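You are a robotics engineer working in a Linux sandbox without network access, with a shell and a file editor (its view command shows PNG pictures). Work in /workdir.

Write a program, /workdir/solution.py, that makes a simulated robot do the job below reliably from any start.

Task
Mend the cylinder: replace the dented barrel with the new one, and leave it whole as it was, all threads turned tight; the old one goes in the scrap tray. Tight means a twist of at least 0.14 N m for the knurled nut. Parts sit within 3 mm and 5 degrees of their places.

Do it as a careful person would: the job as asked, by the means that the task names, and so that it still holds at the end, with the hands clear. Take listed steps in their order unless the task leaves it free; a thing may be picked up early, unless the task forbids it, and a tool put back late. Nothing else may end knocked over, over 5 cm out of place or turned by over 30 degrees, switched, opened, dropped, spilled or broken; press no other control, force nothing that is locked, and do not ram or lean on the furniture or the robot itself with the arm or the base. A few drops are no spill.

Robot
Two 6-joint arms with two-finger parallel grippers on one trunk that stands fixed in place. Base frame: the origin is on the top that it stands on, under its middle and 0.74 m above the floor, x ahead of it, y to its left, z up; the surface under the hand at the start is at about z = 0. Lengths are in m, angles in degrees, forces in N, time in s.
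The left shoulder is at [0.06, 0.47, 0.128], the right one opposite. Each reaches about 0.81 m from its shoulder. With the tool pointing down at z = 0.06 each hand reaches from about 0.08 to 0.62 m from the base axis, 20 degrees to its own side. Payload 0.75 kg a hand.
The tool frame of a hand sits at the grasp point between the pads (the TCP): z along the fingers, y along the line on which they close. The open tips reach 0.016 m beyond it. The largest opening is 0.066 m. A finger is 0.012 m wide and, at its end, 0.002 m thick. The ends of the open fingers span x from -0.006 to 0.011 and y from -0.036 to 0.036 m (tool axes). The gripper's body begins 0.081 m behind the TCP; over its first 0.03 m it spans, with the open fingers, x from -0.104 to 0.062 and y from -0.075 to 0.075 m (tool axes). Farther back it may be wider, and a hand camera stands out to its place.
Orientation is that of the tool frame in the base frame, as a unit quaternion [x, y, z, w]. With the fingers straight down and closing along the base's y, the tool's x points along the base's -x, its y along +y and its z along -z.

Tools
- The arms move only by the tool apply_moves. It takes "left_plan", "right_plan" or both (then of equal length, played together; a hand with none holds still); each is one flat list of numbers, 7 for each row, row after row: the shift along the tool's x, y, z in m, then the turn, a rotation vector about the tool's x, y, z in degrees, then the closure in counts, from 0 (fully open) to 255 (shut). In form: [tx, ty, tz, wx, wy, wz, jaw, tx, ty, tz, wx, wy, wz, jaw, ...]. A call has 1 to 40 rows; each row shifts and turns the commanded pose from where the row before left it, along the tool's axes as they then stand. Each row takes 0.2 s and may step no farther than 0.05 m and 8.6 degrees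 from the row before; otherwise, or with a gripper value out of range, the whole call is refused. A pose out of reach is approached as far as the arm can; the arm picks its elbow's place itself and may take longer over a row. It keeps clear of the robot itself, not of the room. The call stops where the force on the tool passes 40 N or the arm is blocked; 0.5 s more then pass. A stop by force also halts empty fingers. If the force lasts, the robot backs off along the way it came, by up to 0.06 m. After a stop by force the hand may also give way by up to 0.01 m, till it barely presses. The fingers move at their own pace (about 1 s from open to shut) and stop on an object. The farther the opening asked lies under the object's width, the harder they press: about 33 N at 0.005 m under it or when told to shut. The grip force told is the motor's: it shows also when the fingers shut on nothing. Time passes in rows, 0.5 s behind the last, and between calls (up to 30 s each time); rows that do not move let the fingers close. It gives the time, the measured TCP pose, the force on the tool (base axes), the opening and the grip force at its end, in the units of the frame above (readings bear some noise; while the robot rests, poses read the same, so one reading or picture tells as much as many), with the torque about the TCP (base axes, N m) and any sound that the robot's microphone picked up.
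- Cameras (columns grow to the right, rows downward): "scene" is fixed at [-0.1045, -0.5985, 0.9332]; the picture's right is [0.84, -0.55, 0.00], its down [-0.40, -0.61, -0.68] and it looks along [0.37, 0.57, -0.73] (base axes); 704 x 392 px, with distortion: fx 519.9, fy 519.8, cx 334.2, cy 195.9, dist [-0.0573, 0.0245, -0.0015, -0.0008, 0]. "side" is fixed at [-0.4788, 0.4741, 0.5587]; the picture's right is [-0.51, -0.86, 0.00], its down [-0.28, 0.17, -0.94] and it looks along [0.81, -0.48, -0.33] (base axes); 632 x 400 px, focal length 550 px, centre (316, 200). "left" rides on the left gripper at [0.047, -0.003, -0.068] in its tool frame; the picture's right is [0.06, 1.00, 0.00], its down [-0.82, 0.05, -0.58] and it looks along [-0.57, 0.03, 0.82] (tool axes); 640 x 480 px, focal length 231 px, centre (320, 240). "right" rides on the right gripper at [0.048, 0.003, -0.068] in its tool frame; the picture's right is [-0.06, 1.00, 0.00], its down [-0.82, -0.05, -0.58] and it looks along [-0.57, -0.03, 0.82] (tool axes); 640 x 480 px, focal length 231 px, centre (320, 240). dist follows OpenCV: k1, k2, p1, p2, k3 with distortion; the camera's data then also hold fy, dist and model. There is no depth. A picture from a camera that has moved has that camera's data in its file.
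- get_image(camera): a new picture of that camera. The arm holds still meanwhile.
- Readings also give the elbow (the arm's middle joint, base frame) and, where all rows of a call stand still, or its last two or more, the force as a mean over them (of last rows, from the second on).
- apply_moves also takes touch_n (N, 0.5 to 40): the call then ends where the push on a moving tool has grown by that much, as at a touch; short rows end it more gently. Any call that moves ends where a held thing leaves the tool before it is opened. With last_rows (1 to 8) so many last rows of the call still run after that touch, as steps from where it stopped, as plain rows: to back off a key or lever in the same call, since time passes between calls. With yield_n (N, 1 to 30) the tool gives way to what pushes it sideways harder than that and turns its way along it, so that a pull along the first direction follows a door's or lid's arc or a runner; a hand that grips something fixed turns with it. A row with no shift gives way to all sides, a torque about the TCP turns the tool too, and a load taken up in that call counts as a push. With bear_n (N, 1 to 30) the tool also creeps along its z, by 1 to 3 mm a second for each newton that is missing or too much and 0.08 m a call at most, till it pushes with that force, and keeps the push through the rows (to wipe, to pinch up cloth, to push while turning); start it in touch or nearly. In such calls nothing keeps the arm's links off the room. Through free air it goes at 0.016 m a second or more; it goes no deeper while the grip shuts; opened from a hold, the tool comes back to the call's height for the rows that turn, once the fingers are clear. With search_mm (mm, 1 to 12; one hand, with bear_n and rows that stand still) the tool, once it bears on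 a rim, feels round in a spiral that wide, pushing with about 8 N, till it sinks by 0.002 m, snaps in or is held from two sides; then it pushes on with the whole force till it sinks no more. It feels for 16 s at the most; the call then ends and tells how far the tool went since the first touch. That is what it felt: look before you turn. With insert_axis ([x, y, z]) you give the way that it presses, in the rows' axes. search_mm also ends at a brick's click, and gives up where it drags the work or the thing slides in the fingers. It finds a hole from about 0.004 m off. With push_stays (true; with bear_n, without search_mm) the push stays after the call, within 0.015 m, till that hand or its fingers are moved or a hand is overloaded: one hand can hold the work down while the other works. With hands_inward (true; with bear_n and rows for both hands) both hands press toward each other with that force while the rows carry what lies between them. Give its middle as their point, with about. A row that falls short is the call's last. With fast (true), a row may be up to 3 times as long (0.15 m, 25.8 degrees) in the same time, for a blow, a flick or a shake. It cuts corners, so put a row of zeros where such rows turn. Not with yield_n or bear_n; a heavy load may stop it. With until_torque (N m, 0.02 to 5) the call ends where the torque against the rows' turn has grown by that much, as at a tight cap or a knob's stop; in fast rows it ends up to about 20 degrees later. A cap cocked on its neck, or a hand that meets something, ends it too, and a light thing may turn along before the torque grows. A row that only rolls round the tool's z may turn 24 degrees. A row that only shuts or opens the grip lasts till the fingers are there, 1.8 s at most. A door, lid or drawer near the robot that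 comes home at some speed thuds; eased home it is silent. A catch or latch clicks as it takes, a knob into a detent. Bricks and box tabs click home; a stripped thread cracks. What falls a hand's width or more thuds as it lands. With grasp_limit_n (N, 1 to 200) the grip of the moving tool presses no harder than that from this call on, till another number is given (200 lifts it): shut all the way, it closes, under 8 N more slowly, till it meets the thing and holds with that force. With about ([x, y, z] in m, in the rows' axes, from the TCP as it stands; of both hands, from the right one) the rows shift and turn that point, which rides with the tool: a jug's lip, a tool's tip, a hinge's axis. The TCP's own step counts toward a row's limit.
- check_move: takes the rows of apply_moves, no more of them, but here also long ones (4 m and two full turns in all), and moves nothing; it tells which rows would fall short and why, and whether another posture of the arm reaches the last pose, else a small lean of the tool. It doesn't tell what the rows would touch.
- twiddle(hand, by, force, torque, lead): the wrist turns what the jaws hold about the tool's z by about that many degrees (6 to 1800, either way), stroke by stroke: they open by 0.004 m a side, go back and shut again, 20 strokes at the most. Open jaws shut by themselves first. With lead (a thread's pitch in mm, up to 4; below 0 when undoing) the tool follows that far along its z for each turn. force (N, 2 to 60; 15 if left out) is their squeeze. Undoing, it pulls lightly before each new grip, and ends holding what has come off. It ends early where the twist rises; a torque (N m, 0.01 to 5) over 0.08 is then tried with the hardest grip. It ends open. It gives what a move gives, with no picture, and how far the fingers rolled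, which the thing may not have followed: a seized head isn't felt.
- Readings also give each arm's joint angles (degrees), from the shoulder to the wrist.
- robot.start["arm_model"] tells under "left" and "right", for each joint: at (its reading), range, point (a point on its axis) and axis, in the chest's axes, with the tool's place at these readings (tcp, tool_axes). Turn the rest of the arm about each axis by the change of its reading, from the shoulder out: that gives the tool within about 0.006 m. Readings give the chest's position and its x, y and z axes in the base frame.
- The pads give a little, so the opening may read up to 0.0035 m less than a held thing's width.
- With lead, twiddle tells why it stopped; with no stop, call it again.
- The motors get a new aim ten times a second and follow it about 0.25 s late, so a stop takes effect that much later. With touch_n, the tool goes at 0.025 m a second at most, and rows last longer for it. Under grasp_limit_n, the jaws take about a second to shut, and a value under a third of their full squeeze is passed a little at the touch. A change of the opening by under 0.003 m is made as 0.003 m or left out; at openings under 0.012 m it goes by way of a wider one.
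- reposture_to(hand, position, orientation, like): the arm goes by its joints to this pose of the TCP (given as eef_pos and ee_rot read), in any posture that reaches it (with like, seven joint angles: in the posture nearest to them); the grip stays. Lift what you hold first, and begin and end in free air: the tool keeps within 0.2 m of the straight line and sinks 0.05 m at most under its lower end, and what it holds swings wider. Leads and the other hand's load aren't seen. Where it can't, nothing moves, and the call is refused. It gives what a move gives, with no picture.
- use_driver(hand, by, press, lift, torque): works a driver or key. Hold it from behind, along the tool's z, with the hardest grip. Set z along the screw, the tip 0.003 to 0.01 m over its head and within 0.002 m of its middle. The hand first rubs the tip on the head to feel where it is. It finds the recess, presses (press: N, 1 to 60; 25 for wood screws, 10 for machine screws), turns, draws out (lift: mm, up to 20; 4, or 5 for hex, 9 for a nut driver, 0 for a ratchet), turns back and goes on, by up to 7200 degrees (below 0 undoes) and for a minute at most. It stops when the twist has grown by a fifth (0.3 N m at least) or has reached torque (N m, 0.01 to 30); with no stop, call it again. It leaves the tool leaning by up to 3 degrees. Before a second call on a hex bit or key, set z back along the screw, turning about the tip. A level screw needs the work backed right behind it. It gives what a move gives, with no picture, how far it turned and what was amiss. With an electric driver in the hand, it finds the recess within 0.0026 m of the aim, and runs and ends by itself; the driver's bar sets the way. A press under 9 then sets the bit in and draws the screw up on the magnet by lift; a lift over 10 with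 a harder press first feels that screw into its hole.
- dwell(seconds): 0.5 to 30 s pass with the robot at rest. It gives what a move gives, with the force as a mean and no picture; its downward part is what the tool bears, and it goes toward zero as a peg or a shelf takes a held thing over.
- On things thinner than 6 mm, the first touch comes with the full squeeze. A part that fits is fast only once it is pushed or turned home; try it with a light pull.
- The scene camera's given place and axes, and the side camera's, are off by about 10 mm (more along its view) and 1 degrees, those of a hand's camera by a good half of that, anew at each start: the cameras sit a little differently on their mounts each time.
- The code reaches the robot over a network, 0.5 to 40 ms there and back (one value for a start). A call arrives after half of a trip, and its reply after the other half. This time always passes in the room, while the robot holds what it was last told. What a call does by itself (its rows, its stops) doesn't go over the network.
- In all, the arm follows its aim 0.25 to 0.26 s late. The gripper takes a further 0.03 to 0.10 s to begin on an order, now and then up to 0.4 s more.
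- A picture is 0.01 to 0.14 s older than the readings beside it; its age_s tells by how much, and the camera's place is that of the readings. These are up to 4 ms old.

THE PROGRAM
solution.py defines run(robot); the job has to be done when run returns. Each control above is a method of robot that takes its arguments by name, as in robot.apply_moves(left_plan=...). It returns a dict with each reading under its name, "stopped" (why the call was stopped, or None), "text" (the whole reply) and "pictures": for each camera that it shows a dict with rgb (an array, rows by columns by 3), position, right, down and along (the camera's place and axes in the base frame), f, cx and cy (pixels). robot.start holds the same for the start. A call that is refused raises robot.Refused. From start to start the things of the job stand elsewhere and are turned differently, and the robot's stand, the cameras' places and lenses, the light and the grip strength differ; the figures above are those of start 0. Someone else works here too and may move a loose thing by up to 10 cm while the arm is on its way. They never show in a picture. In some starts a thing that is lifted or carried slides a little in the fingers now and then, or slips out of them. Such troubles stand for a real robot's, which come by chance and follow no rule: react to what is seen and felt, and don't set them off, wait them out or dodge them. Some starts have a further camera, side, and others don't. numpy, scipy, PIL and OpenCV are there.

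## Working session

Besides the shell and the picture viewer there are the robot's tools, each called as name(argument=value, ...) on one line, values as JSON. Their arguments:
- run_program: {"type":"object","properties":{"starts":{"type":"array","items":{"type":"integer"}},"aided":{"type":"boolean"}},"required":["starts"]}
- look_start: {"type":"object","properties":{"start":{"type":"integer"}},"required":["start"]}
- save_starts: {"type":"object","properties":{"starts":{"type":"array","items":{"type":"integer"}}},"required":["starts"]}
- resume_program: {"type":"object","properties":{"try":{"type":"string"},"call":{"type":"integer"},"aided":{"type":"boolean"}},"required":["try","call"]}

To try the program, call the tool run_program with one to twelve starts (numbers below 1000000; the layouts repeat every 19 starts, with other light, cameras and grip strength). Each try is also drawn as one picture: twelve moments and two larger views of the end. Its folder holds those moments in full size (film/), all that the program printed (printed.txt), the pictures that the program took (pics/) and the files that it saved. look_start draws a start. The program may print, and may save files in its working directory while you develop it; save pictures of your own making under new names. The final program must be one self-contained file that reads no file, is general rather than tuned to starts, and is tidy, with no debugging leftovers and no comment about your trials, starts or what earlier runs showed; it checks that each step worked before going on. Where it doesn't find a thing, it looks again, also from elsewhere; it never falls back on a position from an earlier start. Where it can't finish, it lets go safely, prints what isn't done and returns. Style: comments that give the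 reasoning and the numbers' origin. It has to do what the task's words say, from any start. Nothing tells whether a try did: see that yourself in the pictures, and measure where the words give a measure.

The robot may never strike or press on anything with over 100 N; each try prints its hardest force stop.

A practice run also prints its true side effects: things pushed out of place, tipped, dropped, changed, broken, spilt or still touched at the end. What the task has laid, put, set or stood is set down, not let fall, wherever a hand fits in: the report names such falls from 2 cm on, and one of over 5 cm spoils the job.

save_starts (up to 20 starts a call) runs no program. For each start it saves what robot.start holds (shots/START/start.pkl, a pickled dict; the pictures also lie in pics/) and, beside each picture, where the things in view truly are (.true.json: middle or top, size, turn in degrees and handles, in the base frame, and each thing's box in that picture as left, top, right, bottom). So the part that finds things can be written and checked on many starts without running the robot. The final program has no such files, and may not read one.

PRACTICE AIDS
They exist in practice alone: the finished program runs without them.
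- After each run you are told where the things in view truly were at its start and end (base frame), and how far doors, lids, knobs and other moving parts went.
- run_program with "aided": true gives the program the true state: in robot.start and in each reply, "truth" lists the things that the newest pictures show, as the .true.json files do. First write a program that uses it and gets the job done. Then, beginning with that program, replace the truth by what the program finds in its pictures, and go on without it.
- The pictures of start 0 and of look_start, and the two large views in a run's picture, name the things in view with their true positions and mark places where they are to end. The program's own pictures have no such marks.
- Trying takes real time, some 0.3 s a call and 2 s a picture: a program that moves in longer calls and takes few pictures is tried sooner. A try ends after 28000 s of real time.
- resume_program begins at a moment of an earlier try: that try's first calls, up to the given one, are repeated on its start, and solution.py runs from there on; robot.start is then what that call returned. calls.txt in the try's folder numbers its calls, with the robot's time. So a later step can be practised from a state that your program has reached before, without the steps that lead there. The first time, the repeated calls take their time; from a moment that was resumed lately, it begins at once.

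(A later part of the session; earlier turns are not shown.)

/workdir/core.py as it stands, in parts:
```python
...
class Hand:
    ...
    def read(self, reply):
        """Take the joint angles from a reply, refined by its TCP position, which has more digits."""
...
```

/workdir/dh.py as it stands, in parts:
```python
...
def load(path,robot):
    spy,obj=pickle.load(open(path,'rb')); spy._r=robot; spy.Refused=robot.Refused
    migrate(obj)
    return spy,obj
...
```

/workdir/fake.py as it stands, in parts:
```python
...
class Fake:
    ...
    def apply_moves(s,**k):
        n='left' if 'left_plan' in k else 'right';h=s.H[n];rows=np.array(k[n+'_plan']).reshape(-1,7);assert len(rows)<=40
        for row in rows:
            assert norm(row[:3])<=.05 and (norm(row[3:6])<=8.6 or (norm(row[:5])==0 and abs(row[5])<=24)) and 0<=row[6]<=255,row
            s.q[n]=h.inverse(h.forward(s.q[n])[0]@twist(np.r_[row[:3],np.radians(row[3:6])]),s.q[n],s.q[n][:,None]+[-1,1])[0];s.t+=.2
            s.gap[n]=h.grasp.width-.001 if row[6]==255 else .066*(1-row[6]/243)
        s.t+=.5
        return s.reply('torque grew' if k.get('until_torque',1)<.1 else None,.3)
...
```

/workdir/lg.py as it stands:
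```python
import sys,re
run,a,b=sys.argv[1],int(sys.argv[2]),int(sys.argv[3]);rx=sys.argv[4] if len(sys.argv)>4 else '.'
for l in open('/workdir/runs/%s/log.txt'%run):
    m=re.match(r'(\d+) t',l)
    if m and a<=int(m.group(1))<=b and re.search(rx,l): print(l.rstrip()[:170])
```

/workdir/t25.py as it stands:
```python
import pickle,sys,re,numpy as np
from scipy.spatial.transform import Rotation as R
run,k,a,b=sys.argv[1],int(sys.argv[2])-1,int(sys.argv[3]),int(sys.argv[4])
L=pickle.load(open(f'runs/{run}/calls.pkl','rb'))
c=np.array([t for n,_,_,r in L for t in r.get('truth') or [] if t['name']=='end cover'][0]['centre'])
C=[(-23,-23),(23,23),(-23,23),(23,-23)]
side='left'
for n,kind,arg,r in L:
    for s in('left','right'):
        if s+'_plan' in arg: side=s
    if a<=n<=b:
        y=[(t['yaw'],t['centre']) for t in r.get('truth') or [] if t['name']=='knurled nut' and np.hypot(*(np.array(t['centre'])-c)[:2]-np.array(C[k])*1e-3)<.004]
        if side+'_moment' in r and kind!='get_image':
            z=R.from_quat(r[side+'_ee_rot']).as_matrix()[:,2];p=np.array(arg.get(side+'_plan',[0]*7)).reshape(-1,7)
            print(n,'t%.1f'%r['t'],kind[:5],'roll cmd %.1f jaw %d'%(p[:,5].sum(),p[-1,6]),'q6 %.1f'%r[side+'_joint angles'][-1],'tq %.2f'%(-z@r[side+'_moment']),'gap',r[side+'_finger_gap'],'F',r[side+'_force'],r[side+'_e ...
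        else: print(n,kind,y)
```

```bash
cd /workdir && python3 t25.py 038_start69 2 980 997 | cut -c1-200; echo; python3 t25.py 038_start69 4 1060 1075 | cut -c1-200; grep -n "tighten\|stroke\|TWIST" runs/038_start69/log.txt | tail -12 | cut -c1-150
```

```text
980 t1612.3 apply roll cmd 0.0 jaw 128 q6 -20.7 tq 0.01 gap 0.0322 F [-0.1, -0.9, 2.0] [0.2581, 0.1456, 0.1884] [(54.0, [0.258, 0.148, 0.17])]
981 t1613.5 apply roll cmd -0.1 jaw 128 q6 -20.9 tq 0.02 gap 0.0322 F [3.7, -7.1, 2.3] [0.2576, 0.147, 0.1849] [(54.0, [0.258, 0.148, 0.17])]
982 t1614.6 apply roll cmd -0.1 jaw 128 q6 -20.9 tq -0.02 gap 0.0322 F [0.5, -0.8, 1.5] [0.2577, 0.1473, 0.1799] [(54.0, [0.258, 0.148, 0.17])]
983 t1616.1 apply roll cmd -50.8 jaw 128 q6 30.0 tq 0.00 gap 0.0322 F [0.3, -1.8, 2.2] [0.2575, 0.1471, 0.1777] [(54.0, [0.258, 0.148, 0.17])]
984 t1617.8 apply roll cmd 10.0 jaw 128 q6 20.4 tq 0.03 gap 0.0322 F [0.2, -0.3, 2.9] [0.2576, 0.147, 0.1762] [(54.0, [0.258, 0.148, 0.17])]
985 t1618.9 apply roll cmd 3.0 jaw 128 q6 17.3 tq 0.02 gap 0.0322 F [2.2, -2.5, 7.1] [0.2576, 0.147, 0.176] [(54.0, [0.258, 0.148, 0.17])]
986 t1620.0 apply roll cmd 3.0 jaw 128 q6 14.4 tq 0.08 gap 0.0322 F [-1.7, 2.1, 0.1] [0.2577, 0.1474, 0.1761] [(54.0, [0.258, 0.148, 0.17])]
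987 t1621.1 apply roll cmd 3.0 jaw 128 q6 11.7 tq 0.06 gap 0.0322 F [2.3, -2.1, 6.2] [0.2579, 0.1472, 0.176] [(54.0, [0.258, 0.148, 0.17])]
988 t1622.2 apply roll cmd 3.0 jaw 128 q6 8.4 tq 0.01 gap 0.0322 F [-0.3, 0.5, 1.4] [0.2581, 0.1472, 0.1761] [(54.0, [0.258, 0.148, 0.17])]
989 t1623.3 apply roll cmd 0.0 jaw 255 q6 8.3 tq 0.06 gap 0.0202 F [-1.1, 2.4, -0.4] [0.257, 0.1476, 0.1758] [(54.0, [0.258, 0.148, 0.17])]
990 get_image [(54.0, [0.258, 0.148, 0.17])]
991 t1624.4 apply roll cmd 3.0 jaw 255 q6 5.7 tq 0.09 gap 0.0202 F [-2.0, 2.6, 1.7] [0.257, 0.1476, 0.1758] [(52.0, [0.258, 0.148, 0.17])]
992 get_image [(52.0, [0.258, 0.148, 0.17])]
993 t1625.5 apply roll cmd 3.0 jaw 255 q6 2.5 tq 0.06 gap 0.0202 F [-1.1, 2.9, 3.2] [0.2571, 0.1476, 0.1758] [(49.0, [0.258, 0.148, 0.17])]
994 get_image [(49.0, [0.258, 0.148, 0.17])]
995 t1626.6 apply roll cmd 0.0 jaw 128 q6 2.0 tq -0.02 gap 0.032 F [0.5, 2.1, 0.4] [0.2604, 0.1498, 0.1762] [(49.0, [0.258, 0.148, 0.17])]
996 t1628.1 apply roll cmd -0.2 jaw 128 q6 1.9 tq 0.04 gap 0.0322 F [-0.5, -0.1, -2.9] [0.2583, 0.1505, 0.2045] [(49.0, [0.258, 0.148, 0.17])]
997 get_image [(49.0, [0.258, 0.148, 0.17])]

1060 t1678.2 apply roll cmd -0.0 jaw 128 q6 18.6 tq -0.05 gap 0.0324 F [0.5, 0.0, 2.5] [0.2577, 0.1007, 0.1786] [(52.0, [0.258, 0.102, 0.17])]
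1061 t1679.3 apply roll cmd -11.3 jaw 128 q6 30.0 tq -0.02 gap 0.0324 F [-0.5, 0.7, 0.9] [0.2574, 0.1007, 0.1774] [(52.0, [0.258, 0.102, 0.17])]
1062 t1681.0 apply roll cmd 10.0 jaw 128 q6 20.5 tq 0.04 gap 0.0324 F [0.8, -1.0, 2.6] [0.257, 0.101, 0.1765] [(52.0, [0.258, 0.102, 0.17])]
1063 t1682.1 apply roll cmd 3.0 jaw 128 q6 17.3 tq 0.02 gap 0.0324 F [1.0, -1.9, 2.3] [0.2569, 0.1011, 0.1762] [(52.0, [0.258, 0.102, 0.17])]
1064 t1683.2 apply roll cmd 3.0 jaw 128 q6 14.4 tq 0.04 gap 0.0324 F [0.7, -0.8, 2.4] [0.2567, 0.1013, 0.1761] [(52.0, [0.258, 0.102, 0.17])]
1065 t1684.3 apply roll cmd 3.0 jaw 128 q6 11.3 tq 0.04 gap 0.0324 F [0.1, -1.2, 2.5] [0.2567, 0.1013, 0.176] [(52.0, [0.258, 0.102, 0.17])]
1066 t1685.4 apply roll cmd 3.0 jaw 128 q6 8.4 tq 0.04 gap 0.0324 F [0.7, -1.8, 3.3] [0.2567, 0.1013, 0.176] [(52.0, [0.258, 0.102, 0.17])]
1067 t1686.5 apply roll cmd 0.0 jaw 255 q6 8.3 tq 0.03 gap 0.0202 F [0.3, 1.4, 2.9] [0.257, 0.1017, 0.1761] [(52.0, [0.258, 0.102, 0.17])]
1068 get_image [(52.0, [0.258, 0.102, 0.17])]
1069 t1687.6 apply roll cmd 3.0 jaw 255 q6 5.7 tq 0.08 gap 0.0202 F [1.5, -0.8, 2.9] [0.257, 0.1017, 0.176] [(51.0, [0.258, 0.102, 0.17])]
1070 get_image [(51.0, [0.258, 0.102, 0.17])]
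1071 t1688.7 apply roll cmd 3.0 jaw 255 q6 2.6 tq 0.08 gap 0.0202 F [-1.8, 3.9, 0.8] [0.257, 0.1017, 0.176] [(48.0, [0.258, 0.102, 0.17])]
1072 get_image [(48.0, [0.258, 0.102, 0.17])]
1073 t1690.2 apply roll cmd 0.0 jaw 128 q6 2.6 tq 0.00 gap 0.0322 F [-1.8, 2.2, -1.5] [0.2584, 0.1023, 0.1764] [(48.0, [0.258, 0.102, 0.17])]
1074 t1691.8 apply roll cmd -0.5 jaw 128 q6 2.6 tq -0.03 gap 0.0322 F [0.0, 0.1, -4.5] [0.2578, 0.103, 0.2058] [(48.0, [0.258, 0.102, 0.17])]
1075 get_image [(48.0, [0.258, 0.102, 0.17])]
350:789 t1331   TWIST left {'until_torque': 0.08} roll 31 Mz -0.09
351:789 t1331     stroke 31 -0.09 gap 0.0204
352:803 t1346   tighten True [0.1  0.07 0.06 0.09 0.11 0.13 0.19 0.23 0.24 0.04] 0.0205 33.4
391:872 t1444     stroke 168 0.02 gap 0.0208
392:878 t1456     stroke 168 0.03 gap 0.0208
393:881 t1466     stroke 168 0.04 gap 0.0205
394:884 t1476     stroke 168 0.02 gap 0.0203
395:888 t1486     stroke 168 0.02 gap 0.0203
396:893 t1503     stroke 168 0.06 gap 0.0203
397:897 t1517   TWIST left {'until_torque': 0.08} roll 34 Mz -0.11
398:897 t1517     stroke 33 -0.11 gap 0.0204
399:905 t1526   tighten True [0.04 0.15 0.2  0.26 0.02] 0.0205 33.0
```

```bash
cd /workdir && python3 t25.py 038_start69 4 893 907 | cut -c1-170; echo; grep -n "tighten\|TWIST" runs/038_start69/log.txt | cut -c1-100 | sed -n 3,5p;  python3 t25.py 038_start69 2 676 712 | cut -c1-170
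```

```text
893 t1502.6 apply roll cmd 335.5 jaw 255 q6 -168.0 tq 0.06 gap 0.0203 F [2.1, -4.4, 0.1] [0.2578, 0.1008, 0.1792] [(-97.0, [0.258, 0.102, 0.17])]
894 t1507.3 apply roll cmd -336.0 jaw 128 q6 167.6 tq -0.04 gap 0.0322 F [1.2, 0.1, -0.6] [0.2582, 0.102, 0.1792] [(-97.0, [0.258, 0.102, 0.17])]
895 t1508.2 apply roll cmd 0.6 jaw 128 q6 167.4 tq -0.00 gap 0.0322 F [3.0, -3.3, 0.8] [0.2586, 0.1006, 0.179] [(-97.0, [0.258, 0.102, 0.17])]
896 t1509.1 apply roll cmd 0.2 jaw 128 q6 167.4 tq -0.03 gap 0.0322 F [1.9, -4.0, 0.7] [0.2571, 0.1012, 0.1789] [(-97.0, [0.258, 0.102, 0.17])]
897 t1517.1 apply roll cmd 335.4 jaw 255 q6 -33.9 tq -0.11 gap 0.0204 F [-1.2, 3.1, -1.0] [0.2571, 0.1011, 0.1785] [(68.0, [0.258, 0.102, 0.17])]
898 t1518.2 apply roll cmd 0.0 jaw 128 q6 -33.4 tq 0.01 gap 0.0324 F [-1.7, 1.8, -1.2] [0.2572, 0.1013, 0.1786] [(68.0, [0.258, 0.102, 0.17])]
899 t1518.9 repos roll cmd 0.0 jaw 0 q6 -33.4 tq 0.02 gap 0.0324 F [-1.0, 3.9, -2.7] [0.2569, 0.1017, 0.1787] [(68.0, [0.258, 0.102, 0.17])]
900 t1520.4 apply roll cmd -53.4 jaw 128 q6 19.6 tq -0.04 gap 0.0324 F [-0.3, 1.1, -0.3] [0.2574, 0.1011, 0.1787] [(68.0, [0.258, 0.102, 0.17])]
901 t1521.5 apply roll cmd 0.0 jaw 255 q6 19.7 tq -0.00 gap 0.0205 F [-2.0, 1.9, 0.1] [0.2573, 0.1012, 0.1788] [(68.0, [0.258, 0.102, 0.17])]
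902 t1522.6 apply roll cmd 6.0 jaw 255 q6 15.0 tq 0.12 gap 0.0205 F [2.2, -4.9, 7.1] [0.2573, 0.1011, 0.1787] [(63.0, [0.258, 0.102, 0.17])]
903 t1523.7 apply roll cmd 6.0 jaw 255 q6 9.1 tq 0.23 gap 0.0205 F [1.8, -2.4, 2.4] [0.2572, 0.1011, 0.1787] [(58.0, [0.258, 0.102, 0.17])]
904 t1524.8 apply roll cmd 3.0 jaw 255 q6 6.4 tq 0.28 gap 0.0205 F [2.4, -3.1, 5.7] [0.2572, 0.1011, 0.1787] [(55.0, [0.258, 0.102, 0.17])]
905 t1525.9 apply roll cmd 3.0 jaw 255 q6 3.5 tq 0.34 gap 0.0205 F [-0.3, 1.0, -0.3] [0.2572, 0.1011, 0.1787] [(52.0, [0.258, 0.102, 0.17])]
906 t1527.0 apply roll cmd 0.0 jaw 128 q6 2.2 tq -0.00 gap 0.0325 F [-0.1, 1.8, -1.8] [0.257, 0.1016, 0.1788] [(52.0, [0.258, 0.102, 0.17])]
907 t1528.5 apply roll cmd -0.2 jaw 128 q6 2.2 tq -0.02 gap 0.0325 F [-0.7, -0.1, -3.9] [0.2565, 0.1027, 0.2049] [(52.0, [0.258, 0.102, 0.17])]

301:675 t1130   TWIST left {'until_torque': 0.08} roll -67 Mz -0.05
303:703 t1161   tighten True [-0.02 -0.03 -0.04 -0.02  0.    0.    0.   -0.04  0.03  0.    0.02  0.0
350:789 t1331   TWIST left {'until_torque': 0.08} roll 31 Mz -0.09
676 t1131.6 apply roll cmd 0.0 jaw 128 q6 67.8 tq -0.04 gap 0.0328 F [-0.1, 1.6, -0.4] [0.2568, 0.1472, 0.1793] [(156.0, [0.258, 0.148, 0.17])]
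677 t1132.3 repos roll cmd 0.0 jaw 0 q6 67.8 tq -0.02 gap 0.0328 F [0.0, -1.0, 0.0] [0.2568, 0.1472, 0.1793] [(156.0, [0.258, 0.148, 0.17])]
678 t1133.8 apply roll cmd 47.8 jaw 128 q6 20.0 tq -0.01 gap 0.0328 F [0.3, -0.5, -0.4] [0.2571, 0.1473, 0.1795] [(156.0, [0.258, 0.148, 0.17])]
679 t1134.9 apply roll cmd 0.0 jaw 255 q6 20.0 tq -0.02 gap 0.0203 F [0.7, -0.8, 0.2] [0.2571, 0.1473, 0.1795] [(156.0, [0.258, 0.148, 0.17])]
680 t1136.0 apply roll cmd 6.0 jaw 255 q6 14.3 tq 0.06 gap 0.0203 F [-1.0, -2.1, -0.6] [0.2571, 0.1474, 0.1795] [(151.0, [0.258, 0.148, 0.17])]
681 t1137.2 apply roll cmd 6.0 jaw 255 q6 8.7 tq 0.05 gap 0.0203 F [-1.8, 2.7, -0.1] [0.2571, 0.1474, 0.1795] [(145.0, [0.258, 0.148, 0.17])]
682 t1138.2 apply roll cmd 6.0 jaw 255 q6 2.6 tq 0.04 gap 0.0203 F [-2.1, 1.9, -0.3] [0.2571, 0.1474, 0.1795] [(139.0, [0.258, 0.148, 0.17])]
683 t1139.3 apply roll cmd 6.0 jaw 255 q6 -3.5 tq 0.06 gap 0.0203 F [0.7, -0.1, -0.3] [0.2571, 0.1474, 0.1795] [(133.0, [0.258, 0.148, 0.17])]
684 t1140.5 apply roll cmd 6.0 jaw 255 q6 -9.6 tq 0.08 gap 0.0203 F [0.2, 0.1, -0.2] [0.2571, 0.1474, 0.1794] [(127.0, [0.258, 0.148, 0.17])]
685 t1141.5 apply roll cmd 6.0 jaw 255 q6 -15.7 tq 0.08 gap 0.0203 F [-0.4, -1.2, 0.2] [0.2571, 0.1474, 0.1794] [(121.0, [0.258, 0.148, 0.17])]
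686 t1142.7 apply roll cmd 6.0 jaw 255 q6 -21.3 tq 0.08 gap 0.0203 F [-1.3, 2.5, -0.9] [0.2572, 0.1474, 0.1794] [(115.0, [0.258, 0.148, 0.17])]
687 t1143.8 apply roll cmd 6.0 jaw 255 q6 -27.2 tq 0.04 gap 0.0203 F [0.8, -0.5, -0.2] [0.2572, 0.1474, 0.1794] [(110.0, [0.258, 0.148, 0.17])]
688 t1144.8 apply roll cmd 6.0 jaw 255 q6 -33.3 tq 0.11 gap 0.0203 F [0.3, 0.7, 1.3] [0.2572, 0.1474, 0.1794] [(104.0, [0.258, 0.148, 0.17])]
689 t1146.0 apply roll cmd 6.0 jaw 255 q6 -39.4 tq 0.08 gap 0.0203 F [1.9, -0.7, -0.3] [0.2572, 0.1474, 0.1793] [(97.0, [0.258, 0.148, 0.17])]
690 t1147.0 apply roll cmd 6.0 jaw 255 q6 -45.1 tq 0.10 gap 0.0203 F [1.2, 0.0, 0.3] [0.2572, 0.1474, 0.1793] [(92.0, [0.258, 0.148, 0.17])]
691 t1148.2 apply roll cmd 6.0 jaw 255 q6 -51.3 tq 0.15 gap 0.0203 F [1.5, -0.2, 0.4] [0.2572, 0.1474, 0.1793] [(86.0, [0.258, 0.148, 0.17])]
692 t1149.3 apply roll cmd 3.0 jaw 255 q6 -54.3 tq 0.12 gap 0.0203 F [0.8, 0.4, -0.2] [0.2572, 0.1474, 0.1793] [(83.0, [0.258, 0.148, 0.17])]
693 t1150.4 apply roll cmd 3.0 jaw 255 q6 -57.3 tq 0.13 gap 0.0203 F [-0.5, 0.4, 0.1] [0.2572, 0.1474, 0.1793] [(80.0, [0.258, 0.148, 0.17])]
694 t1151.5 apply roll cmd 3.0 jaw 255 q6 -60.0 tq 0.13 gap 0.0203 F [0.8, 0.7, 0.4] [0.2572, 0.1474, 0.1793] [(77.0, [0.258, 0.148, 0.17])]
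695 t1152.6 apply roll cmd 3.0 jaw 255 q6 -63.2 tq 0.15 gap 0.0203 F [0.1, -0.2, -0.3] [0.2572, 0.1474, 0.1793] [(74.0, [0.258, 0.148, 0.17])]
696 t1153.7 apply roll cmd 3.0 jaw 255 q6 -65.9 tq 0.14 gap 0.0203 F [1.0, 1.2, 0.1] [0.2572, 0.1474, 0.1793] [(71.0, [0.258, 0.148, 0.17])]
697 t1154.8 apply roll cmd 3.0 jaw 255 q6 -69.1 tq 0.18 gap 0.0203 F [-0.7, -0.3, -0.3] [0.2573, 0.1474, 0.1793] [(68.0, [0.258, 0.148, 0.17])]
698 t1155.9 apply roll cmd 3.0 jaw 255 q6 -71.8 tq 0.20 gap 0.0203 F [-0.8, -0.9, 0.2] [0.2573, 0.1474, 0.1793] [(66.0, [0.258, 0.148, 0.17])]
699 t1157.0 apply roll cmd 3.0 jaw 255 q6 -74.7 tq 0.23 gap 0.0203 F [-0.1, 0.7, -0.1] [0.2573, 0.1474, 0.1793] [(63.0, [0.258, 0.148, 0.17])]
700 t1158.1 apply roll cmd 3.0 jaw 255 q6 -77.8 tq 0.22 gap 0.0203 F [-0.2, -0.7, 0.2] [0.2573, 0.1474, 0.1793] [(61.0, [0.258, 0.148, 0.17])]
701 t1159.2 apply roll cmd 3.0 jaw 255 q6 -81.0 tq 0.28 gap 0.0203 F [-1.2, -1.1, 0.4] [0.2573, 0.1475, 0.1793] [(58.0, [0.258, 0.148, 0.17])]
702 t1160.3 apply roll cmd 3.0 jaw 255 q6 -83.7 tq 0.27 gap 0.0203 F [0.4, -1.5, 0.4] [0.2575, 0.1476, 0.1794] [(56.0, [0.258, 0.148, 0.17])]
703 t1161.4 apply roll cmd 3.0 jaw 255 q6 -86.5 tq 0.31 gap 0.0203 F [0.2, -0.1, -0.6] [0.2577, 0.1476, 0.1794] [(54.0, [0.258, 0.148, 0.17])]
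704 t1162.5 apply roll cmd 0.0 jaw 128 q6 -87.8 tq -0.01 gap 0.0322 F [-0.3, 0.7, -0.6] [0.2578, 0.1476, 0.1796] [(54.0, [0.258, 0.148, 0.17])]
705 t1164.0 apply roll cmd -0.1 jaw 128 q6 -87.8 tq -0.03 gap 0.0322 F [0.3, -0.3, -4.8] [0.2585, 0.1469, 0.2053] [(54.0, [0.258, 0.148, 0.17])]
706 get_image [(54.0, [0.258, 0.148, 0.17])]
707 t1165.2 apply roll cmd -0.0 jaw 128 q6 -87.8 tq 0.01 gap 0.0322 F [0.0, 0.3, -4.1] [0.2588, 0.1469, 0.2132] [(54.0, [0.258, 0.148, 0.17])]
708 t1169.5 apply roll cmd -106.2 jaw 128 q6 27.6 tq -0.01 gap 0.0322 F [2.5, -4.3, 1.4] [0.1398, 0.2769, 0.2154] [(54.0, [0.258, 0.148, 0.17])]
709 t1171.3 apply roll cmd -0.1 jaw 128 q6 27.6 tq -0.00 gap 0.0322 F [-0.5, -0.7, 3.4] [0.1408, 0.2754, 0.1042] [(54.0, [0.258, 0.148, 0.17])]
710 get_image [(54.0, [0.258, 0.148, 0.17])]
711 t1173.2 apply roll cmd -0.2 jaw 128 q6 27.6 tq -0.04 gap 0.0322 F [0.8, -1.2, 3.9] [0.1414, 0.2756, 0.0433] [(54.0, [0.258, 0.148, 0.17])]
712 get_image [(54.0, [0.258, 0.148, 0.17])]
```

```bash
cd /workdir && cp solution.py /tmp/sol_drop.py && cat > solution.py <<'E'
import numpy as np
from scipy.spatial.transform import Rotation as R
def run(robot):
    def step(d,jaw=255,n=2):
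        r=robot.apply_moves(left_plan=[0,0,0,0,0,d,jaw]+[0,0,0,0,0,0,jaw]*n)
        z=R.from_quat(r['left_ee_rot']).as_matrix()[:,2]
        y=[t['yaw'] for t in r['truth'] if t['name']=='knurled nut' and abs(t['centre'][0]-.258)<.003 and abs(t['centre'][1]-.148)<.003]
        return '%.0f:%.2f/%d'%(r['left_joint angles'][-1],-z@r['left_moment'],y[0])
    print('cw',*[step(3) for k in range(14)])
    print('ccw',*[step(-3) for k in range(22)])
    print('cw',*[step(3) for k in range(22)])
    print('wait',*[step(0,128,30) for k in range(6)])
    print('cw',step(0),*[step(3) for k in range(8)])
E
```

```text
(no output)
```

resume_program(try="038_start69", call=989, aided=true)

```text
start 69: the program ran to its end; ended at 1738 s after 73 calls; force stops 0; side effects: cyl nut2 is still touched; picture: runs/039_start69/film.png
truly, at the start (base frame, m): new barrel middle [0.333, 0.11, 0.035], turned -66.0 degrees; end cover middle [0.235, 0.125, 0.149], turned -90.0 degrees; knurled nut middle [0.212, 0.148, 0.17], turned -90.0 degrees; knurled nut middle [0.258, 0.148, 0.17], turned -90.0 degrees; knurled nut middle [0.212, 0.102, 0.17], turned -90.0 degrees; knurled nut middle [0.258, 0.102, 0.17], turned -90.0 degrees; dented barrel middle [0.235, 0.125, 0.105], turned -90.0 degrees; scrap tray top [0.225, -0.17, 0.004], turned -97.0 degrees; blue parts tray middle [0.255, 0.445, 0.008], turned -90.0 degrees; leaflet middle [0.552, 0.024, 0.133], turned -80.0 degrees; scrap tray middle [0.225, -0.17, 0.018], turned -97.0 degrees
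truly, at the end (base frame, m): new barrel middle [0.235, 0.125, 0.105], turned -123.0 degrees; end cover middle [0.235, 0.125, 0.148], turned -90.0 degrees; knurled nut middle [0.212, 0.148, 0.17], turned 9.0 degrees; knurled nut middle [0.258, 0.148, 0.17], turned 14.0 degrees; knurled nut middle [0.212, 0.102, 0.17], turned 28.0 degrees; knurled nut middle [0.258, 0.102, 0.17], turned 53.0 degrees; dented barrel middle [0.217, -0.177, 0.039], turned 109.0 degrees; scrap tray top [0.219, -0.175, 0.004], turned -95.0 degrees; leaflet middle [0.553, 0.024, 0.133], turned -81.0 degrees; blue parts tray middle [0.255, 0.445, 0.008], turned -90.0 degrees; scrap tray middle [0.219, -0.175, 0.018], turned -95.0 degrees
cw 6:0.12/52 3:0.08/49 -0:0.13/46 -3:0.12/43 -6:0.09/40 -10:0.10/37 -12:0.13/34 -15:0.12/31 -18:0.10/28 -21:0.10/25 -24:0.10/23 -27:0.13/20 -30:0.10/17 -33:0.12/14
ccw -32:-0.10/16 -28:-0.10/19 -25:-0.10/22 -22:-0.08/25 -19:-0.05/28 -16:-0.08/31 -13:-0.07/34 -10:-0.10/37 -7:-0.07/40 -5:-0.13/42 -1:-0.06/46 2:-0.07/49 5:-0.05/52 8:-0.05/55 11:-0.03/58 14:-0.05/61 17:-0.06/64 20:-0.05/67 23:-0.02/70 26:-0.06/73 28:-0.05/76 32:-0.02/79
cw 30:0.01/77 27:0.01/74 24:0.06/71 21:0.07/68 18:0.04/65 15:0.08/62 12:0.07/59 9:0.08/56 6:0.15/53 2:0.14/50 -0:0.09/47 -3:0.12/44 -6:0.10/41 -9:0.12/38 -12:0.14/35 -15:0.10/32 -18:0.13/29 -22:0.09/26 -24:0.11/23 -27:0.13/20 -30:0.10/17 -33:0.12/14
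wait -33:-0.00/14 -33:-0.03/14 -33:-0.00/14 -33:0.03/14 -33:0.01/14 -33:0.01/14
cw -33:-0.02/14 -35:0.30/14 -38:0.42/14 -41:0.35/14 -44:0.39/14 -47:0.30/14 -51:0.12/14 -54:0.11/14 -57:0.13/14
```

```bash
cd /workdir && cat > solution.py <<'E'
import numpy as np
from scipy.spatial.transform import Rotation as R
def run(robot):
    def step(d,jaw=255,n=2,dz=0):
        r=robot.apply_moves(left_plan=[0,0,dz,0,0,d,jaw]+[0,0,0,0,0,0,jaw]*n)
        z=R.from_quat(r['left_ee_rot']).as_matrix()[:,2]
        y=[t['yaw'] for t in r['truth'] if t['name']=='knurled nut' and abs(t['centre'][0]-.258)<.003 and abs(t['centre'][1]-.148)<.003]
        return '%.0f:%.2f/%d z%.1f'%(r['left_joint angles'][-1],-z@r['left_moment'],y[0],r['left_eef_pos'][2]*1e3)
    print('open',step(0,128),step(0,128,dz=-.006),step(0,128,dz=-.003))
    print('cw',step(0),*[step(3) for k in range(5)])
E
python3 - <<'E'
import pickle,re,glob,numpy as np
for d in sorted(glob.glob('runs/038_start*')):
    lines=open(d+'/log.txt').read().split('\n')
    V=[l for l in lines if 'VERIFY' in l];T=[l for l in lines if 'tighten True' in l][-4:]
    if not V: continue
    L={n:(a,r) for n,k,a,r in pickle.load(open(d+'/calls.pkl','rb'))}
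    def z(n):
        while not any('plan' in k for k in L[n][0]): n-=1
        s='left' if 'left_plan' in L[n][0] else 'right';return L[n][1][s+'_eef_pos'][2]*1e3
    print(d[-2:],*['| dz %.1f %s'%(z(int(v.split()[0]))-z(int(t.split()[0])),'LOOSE' if max(float(x.split('/')[0]) for x in v.split()[7:])<.15 else '') for v,t in zip(V,T)])
E
```

```text
57 | dz -2.4 LOOSE | dz 1.2  | dz 2.6  | dz 0.0 
59 | dz -0.5  | dz -2.8  | dz 0.4  | dz 0.4 
60 | dz -1.6  | dz 1.1  | dz -3.0  | dz 2.8 
63 | dz 3.1  | dz -2.7 LOOSE | dz 2.4  | dz 1.3 
64 | dz 2.3  | dz 1.1  | dz 1.5  | dz 1.5 
69 | dz -1.5  | dz -3.6 LOOSE | dz -0.3  | dz -2.7 LOOSE
71 | dz 1.5  | dz 0.0  | dz 0.9  | dz 0.4 
74 | dz 0.5  | dz 1.4  | dz 0.4  | dz 0.4 
75 | dz 2.0  | dz 0.4  | dz 0.5  | dz 2.6 
```

resume_program(try="038_start69", call=989, aided=true)

```text
start 69: the program ran to its end; ended at 1634 s after 9 calls; force stops 0; side effects: cyl nut2 is still touched; picture: runs/040_start69/film.png
truly, at the start (base frame, m): new barrel middle [0.333, 0.11, 0.035], turned -66.0 degrees; end cover middle [0.235, 0.125, 0.149], turned -90.0 degrees; knurled nut middle [0.212, 0.148, 0.17], turned -90.0 degrees; knurled nut middle [0.258, 0.148, 0.17], turned -90.0 degrees; knurled nut middle [0.212, 0.102, 0.17], turned -90.0 degrees; knurled nut middle [0.258, 0.102, 0.17], turned -90.0 degrees; dented barrel middle [0.235, 0.125, 0.105], turned -90.0 degrees; scrap tray top [0.225, -0.17, 0.004], turned -97.0 degrees; blue parts tray middle [0.255, 0.445, 0.008], turned -90.0 degrees; leaflet middle [0.552, 0.024, 0.133], turned -80.0 degrees; scrap tray middle [0.225, -0.17, 0.018], turned -97.0 degrees
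truly, at the end (base frame, m): new barrel middle [0.235, 0.125, 0.105], turned -123.0 degrees; end cover middle [0.235, 0.125, 0.148], turned -90.0 degrees; knurled nut middle [0.212, 0.148, 0.17], turned 8.0 degrees; knurled nut middle [0.258, 0.148, 0.17], turned 49.0 degrees; knurled nut middle [0.212, 0.102, 0.17], turned 27.0 degrees; knurled nut middle [0.258, 0.102, 0.17], turned 52.0 degrees; dented barrel middle [0.217, -0.177, 0.039], turned 109.0 degrees; scrap tray top [0.219, -0.175, 0.004], turned -95.0 degrees; leaflet middle [0.553, 0.024, 0.133], turned -81.0 degrees; blue parts tray middle [0.255, 0.445, 0.008], turned -90.0 degrees; scrap tray middle [0.219, -0.175, 0.018], turned -95.0 degrees
open 8:0.01/54 z176.1 8:-0.01/54 z178.0 8:-0.01/54 z180.5
cw 8:-0.00/54 z180.6 6:0.23/54 z180.6 3:0.24/53 z180.6 0:0.30/52 z180.6 -3:0.28/50 z180.6 -5:0.32/49 z180.6
```

```bash
cd /workdir; python3 t24.py $(cd runs; ls -d 034_start* 037_start*) 2>&1 | python3 -c "
import sys,re
out=[]
for l in sys.stdin:
    m=re.match(r'\s+(\d) \((\S+), \S+\) \((\S+), ',l)
    if m: out.append((float(m[3])-float(m[2])+180)%360-180)
    else:
        if out: print(name,out,end='; ')
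        name=l.strip()[-3:];out=[]
print(name,out)
" | sed 's/\.0//g'
```

```text
100 [-60, -112, -113, -57]; 101 [-120, -53, -113, -60]; 102 [-61, -55, -73, -78]; 103 [-97, -87, -55, -100]; 104 [-59, -50, -54, -33]; 105 [-125, -52, -114, -57]; 106 [-122, -52, -54, -107]; 107 [-59, -57, -54, -58]; 108 [-59, -114, -55, -59]; 109 [-63, -113, -55, -60]; 110 [-60, -46, -61, -50]; 111 [-58, -31, -54, -118]; 112 [-58, -55, -52, -75]; 113 [-58, -55, -55, -119]; 114 [-59, -53, -55, -58]; 115 [-126, -50, -54, -62]; 116 [-121, -54, -56, -57]; 117 [-76, -54, -54, -59]; 118 [-59, -52, -55, -74]; 119 [-35, -112, -55, -59]; 120 [-116, -57, -113, -59]; 121 [-62, -55, -70, -58]; 122 [-35, -68, -56, -56]; 129 [-84, -60, -60, -54]
```

```bash
cd /workdir && python3 lg.py 038_start70 690 800 | grep -v "locate\|stroke\|hold\|felt" | cut -c1-170 | head -24; echo; python3 lg.py 038_start74 505 560 | grep -v "locate\|stroke\|hold" | cut -c1-170 | head -30; python3 - <<'E'
import pickle
for run in ('038_start74','038_start69'):
    last={}
    for n,k,a,r in pickle.load(open(f'/workdir/runs/{run}/calls.pkl','rb')):
        for t in r.get('truth') or []:
            if t['name'] in('leaflet','scrap tray') and 'centre' in t:
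                v=(t['centre'],t['yaw'])
                if t['name'] in last and (max(abs(a-b) for a,b in zip(last[t['name']][0],v[0]))>.0015): print(run,n,t['name'],last[t['name']],v)
                last[t['name']]=v
E
```

```text
691 t1220  DROP nut 4 (0.179 0.266 0.0860 -65)
692 t1222   SOUND ['heard: thud']
695 t1224 SAY the nut 4 has slipped out of the fingers; looking again
695 t1224  RECOVER 0.0
697 t1227  SURVEY
708 t1252  surveyed ['(0.140 -0.110 0.0000 87)', '(0.281 0.405 0.0000 87)'] (0.248 0.087 0.0000 -2) (0.010 0.019 0.0000 -1)
708 t1252   search nut 4  0.86 (0.246 0.282 -0.0012 -2) best raw 0.86
711 t1260   search nut 4 near 0.85 (0.248 0.282 0.0198 axis -38 TIP 179) best raw 0.85
711 t1260  TAKE nut 4 left turn 75 tilt 180  (0.248 0.282 0.0198 axis -38 TIP 179)
713 t1267    confirm nut 4 True 0.93 [0.2 -0.3 0.2|-0.0 0.0 0.0] False (0.248 0.282 0.0196 axis 0 TIP 180)
715 t1269    confirm nut 4 True 0.81 [-0.0 0.1 -0.2|0.0 -0.0 -0.0] False (0.248 0.282 0.0198 axis -5 TIP 179)
724 t1279  taken 0.0207 32.8
724 t1279  PUT nut 4 onto the cylinder via
739 t1295    confirm nut 4 True 0.80 [-0.2 0.2 0.0|-0.0 -0.0 0.0] False (0.231 0.245 0.0199 axis -27 TIP 180)
739 t1295  TAKE nut 4 left turn 75 tilt 180  (0.231 0.245 0.0199 axis -27 TIP 180)
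742 t1302    confirm nut 4 True 0.80 [0.1 -0.3 0.5|-0.0 -0.0 0.0] False (0.231 0.245 0.0195 axis 55 TIP 180)
744 t1304    confirm nut 4 True 0.82 [-0.1 -0.1 -0.1|0.0 0.0 0.0] False (0.231 0.245 0.0196 axis -62 TIP 180)
753 t1314  taken 0.0207 33.0
753 t1314  PUT nut 4 onto the cylinder via
767 t1328    confirm nut 4 True 0.84 [0.2 0.3 -0.1|-0.0 0.0 0.0] False (0.229 0.245 0.0199 axis -45 TIP 180)
767 t1328  TAKE nut 4 left turn 75 tilt 180  (0.229 0.245 0.0199 axis -45 TIP 180)
770 t1335    confirm nut 4 True 0.92 [-0.3 0.0 -0.1|0.0 -0.0 0.0] False (0.230 0.246 0.0200 axis -36 TIP 180)
772 t1337    confirm nut 4 True 0.79 [0.3 0.1 -0.3|-0.0 0.0 -0.0] False (0.229 0.246 0.0203 axis -6 TIP 180)
779 t1345  taken 0.0207 33.2

506 t886   felt 0.3 4 off [0.3 0.2 0.3]
508 t890  DROP nut 1 (0.209 -0.351 0.0876 57)
512 t894 SAY the nut 1 has slipped out of the fingers; looking again
512 t894  RECOVER 0.0
514 t896  SURVEY
525 t923  surveyed ['(0.186 -0.198 0.0000 77)', '(0.210 0.296 0.0000 -89)'] (0.187 -0.023 0.0000 0) (-0.001 0.004 0.0000 0)
525 t923   search nut 1  0.89 (0.209 -0.351 -0.0009 0) best raw 0.89
527 t929   search nut 1 near 0.93 (0.209 -0.346 -0.0026 axis -94 TIP 13) best raw 0.93
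527 t929  TAKE nut 1 right turn 294 tilt 25  (0.209 -0.346 -0.0026 axis -94 TIP 13)
529 t936    confirm nut 1 True 0.91 [0.5 -1.1 1.1|-0.4 -0.1 0.0] False (0.209 -0.347 -0.0018 axis -95 TIP 12)
531 t939 SAY the right arm fell short; looking again
531 t939  RECOVER 0.033
533 t941  SURVEY
544 t968  surveyed ['(0.185 -0.198 0.0000 77)', '(0.211 0.296 0.0000 -90)'] (0.187 -0.023 0.0000 0) (-0.001 0.004 0.0000 0)
544 t968   search nut 1  0.81 (0.209 -0.351 -0.0007 0) best raw 0.89
546 t975   search nut 1 near 0.84 (0.208 -0.351 -0.0006 0) best raw 0.84
546 t975  TAKE nut 1 right turn 57 tilt 6  (0.208 -0.351 -0.0006 0)
548 t978    confirm nut 1 True 0.93 [0.1 -0.3 -0.1|-0.0 -0.0 -0.0] False (0.209 -0.351 -0.0007 0)
550 t980    confirm nut 1 True 0.97 [-0.1 0.1 0.7|-0.0 0.0 0.0] False (0.208 -0.351 0.0001 0)
555 t986   felt 0.0 4 off [ 0.5  0.3 -1. ]
558 t989  taken 0.0206 33.3
558 t989  PUT nut 1 onto the cylinder
038_start74 262 leaflet ([0.464, 0.043, 0.133], -108.0) ([0.479, 0.036, 0.133], -104.0)
038_start74 268 leaflet ([0.483, 0.035, 0.133], -103.0) ([0.485, 0.034, 0.133], -102.0)
038_start69 320 scrap tray ([0.225, -0.17, 0.018], -97.0) ([0.219, -0.175, 0.018], -95.0)
```

```bash
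cd /workdir && python3 t24.py 034_start104 034_start111 037_start119 037_start122 037_start120| cut -c1-200; grep -n "threaded\|tighten\|TWIST" runs/037_start119/log.txt | cut -c1-90 | tail -12
```

```text
034_start104
   1 (71.0, 0.176) (12.0, 0.17) None None |  True [.07 .09 .13 .19 .2  .24 .01] .0205 33.0
   2 (94.0, 0.176) (44.0, 0.17) None None |  True [ .02 -.01 -.04  .01 -.   -.    .02  .03  .03  .07  .05  .04  .06  .08  .12  .06  .08  .18  .14  .24  .11] .0202 32.8
   3 (78.0, 0.176) (24.0, 0.17) None None |  True [.09 .08 .16 .17 .15 .19 .11 .05 .04 .06 .14 .2  .23 .06] .0205 33.1
   4 (90.0, 0.176) (57.0, 0.17) None None |  True [.1  .1  .09 .09 .12 .05 .06 .06 .09 .16 .27 .3  .05] .0202 32.7
034_start111
   1 (69.0, 0.176) (11.0, 0.17) None None |  True [.06 .09 .12 .15 .22 .2  .03] .0205 32.9
   2 (90.0, 0.176) (59.0, 0.17) None None |  True [-.04  .04  .03  .09  .1   .03  .1   .14  .15  .11  .08  .04  .02  .07  .1   .15  .2   .18  .2   .06] .0201 33.0
   3 (80.0, 0.176) (26.0, 0.17) None None |  True [ .11  .14  .13  .06  .08 -.08  .1   .15  .18  .23  .25  .04] .0201 33.0
   4 (89.0, 0.176) (-29.0, 0.17) None None |  True [.1  .11 .1  .03 .01 .11 .18 .17 .16 .25 .03] .0201 32.7
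037_start119
   1 (98.0, 0.176) (63.0, 0.17) None None |  True [.03 .09 .08 .21 .2  .18 .03] .0202 33.0
   2 (75.0, 0.176) (-37.0, 0.17) None None |  True [-.03 -.03  .    .04  .04  .05  .01  .03  .03  .04  .01  .09  .09  .03  .08  .09  .15  .19  .2   .26  .04] .0205 33.3
   3 (87.0, 0.176) (32.0, 0.17) None None |  True [.06 .09 .12 .13 .16 .17 .21 .22 .05] .0205 32.7
   4 (69.0, 0.176) (10.0, 0.17) None None |  True [.09 .09 .11 .16 .16 .22 .27 .02] .0202 32.6
037_start122
   1 (90.0, 0.176) (55.0, 0.17) None None |  True [.01 .12 .08 .13 .14 .24 .25 .06] .0203 33.1
   2 (90.0, 0.176) (22.0, 0.17) None None |  True [ .04 -.01 -.02 -.01  .02  .01  .04  .04  .09  .03  .09  .1   .11  .06 -.01  .07  .11  .14  .13  .18  .19  .19  .14] .0203 33.1
   3 (16.0, 0.176) (-40.0, 0.17) None None |  True [.09 .08 .03 .03 .09 .08 .15 .18 .17 .25 .04] .0206 32.7
   4 (85.0, 0.176) (29.0, 0.17) None None |  True [.07 .16 .15 .18 .27 .02] .0203 32.8
037_start120
   1 (90.0, 0.176) (-26.0, 0.17) None None |  True [.05 .05 .05 .08 .15 .18 .24 .06] .0203 33.0
   2 (94.0, 0.176) (37.0, 0.17) None None |  True [-.02  .02 -.03  .08  .    .07  .04  .07  .06  .08  .1   .16  .14  .15  .21  .18  .27  .05] .0203 33.3
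   3 (92.0, 0.176) (-21.0, 0.17) None None |  True [ .08  .03 -.08  .17  .19  .22  .06] .0203 33.4
   4 (96.0, 0.176) (37.0, 0.17) None None |  True [ .07  .04 -.08  .11  .15  .18  .19  .2   .07] .0203 33.4
214:437 t758   threaded True 15 [-0.1 -0.1 5.7|-0.0 1.1 0.0]
227:467 t854   TWIST left {'until_torque': 0.08} roll 24 Mz -0.06
229:477 t866   tighten True [0.03 0.09 0.08 0.21 0.2  0.18 0.03] 0.0202 33.0
249:508 t903   threaded True 13 [-0.0 0.3 6.0|0.0 0.5 0.2]
261:534 t986   TWIST left {'until_torque': 0.08} roll 26 Mz -0.09
263:558 t1014   tighten True [-0.03 -0.03  0.    0.04  0.04  0.05  0.01  0.03  0.03  0.04 
285:583 t1042   threaded True 6 [-0.4 -0.2 6.4|0.1 0.8 -0.0]
297:618 t1129   TWIST left {'until_torque': 0.08} roll 22 Mz -0.14
299:630 t1142   tighten True [0.06 0.09 0.12 0.13 0.16 0.17 0.21 0.22 0.05] 0.0205 32.7
316:656 t1172   threaded True 6 [-0.1 -0.1 6.1|0.0 1.0 -0.1]
328:680 t1251   TWIST left {'until_torque': 0.08} roll 31 Mz -0.15
330:691 t1264   tighten True [0.09 0.09 0.11 0.16 0.16 0.22 0.27 0.02] 0.0202 32.6
```

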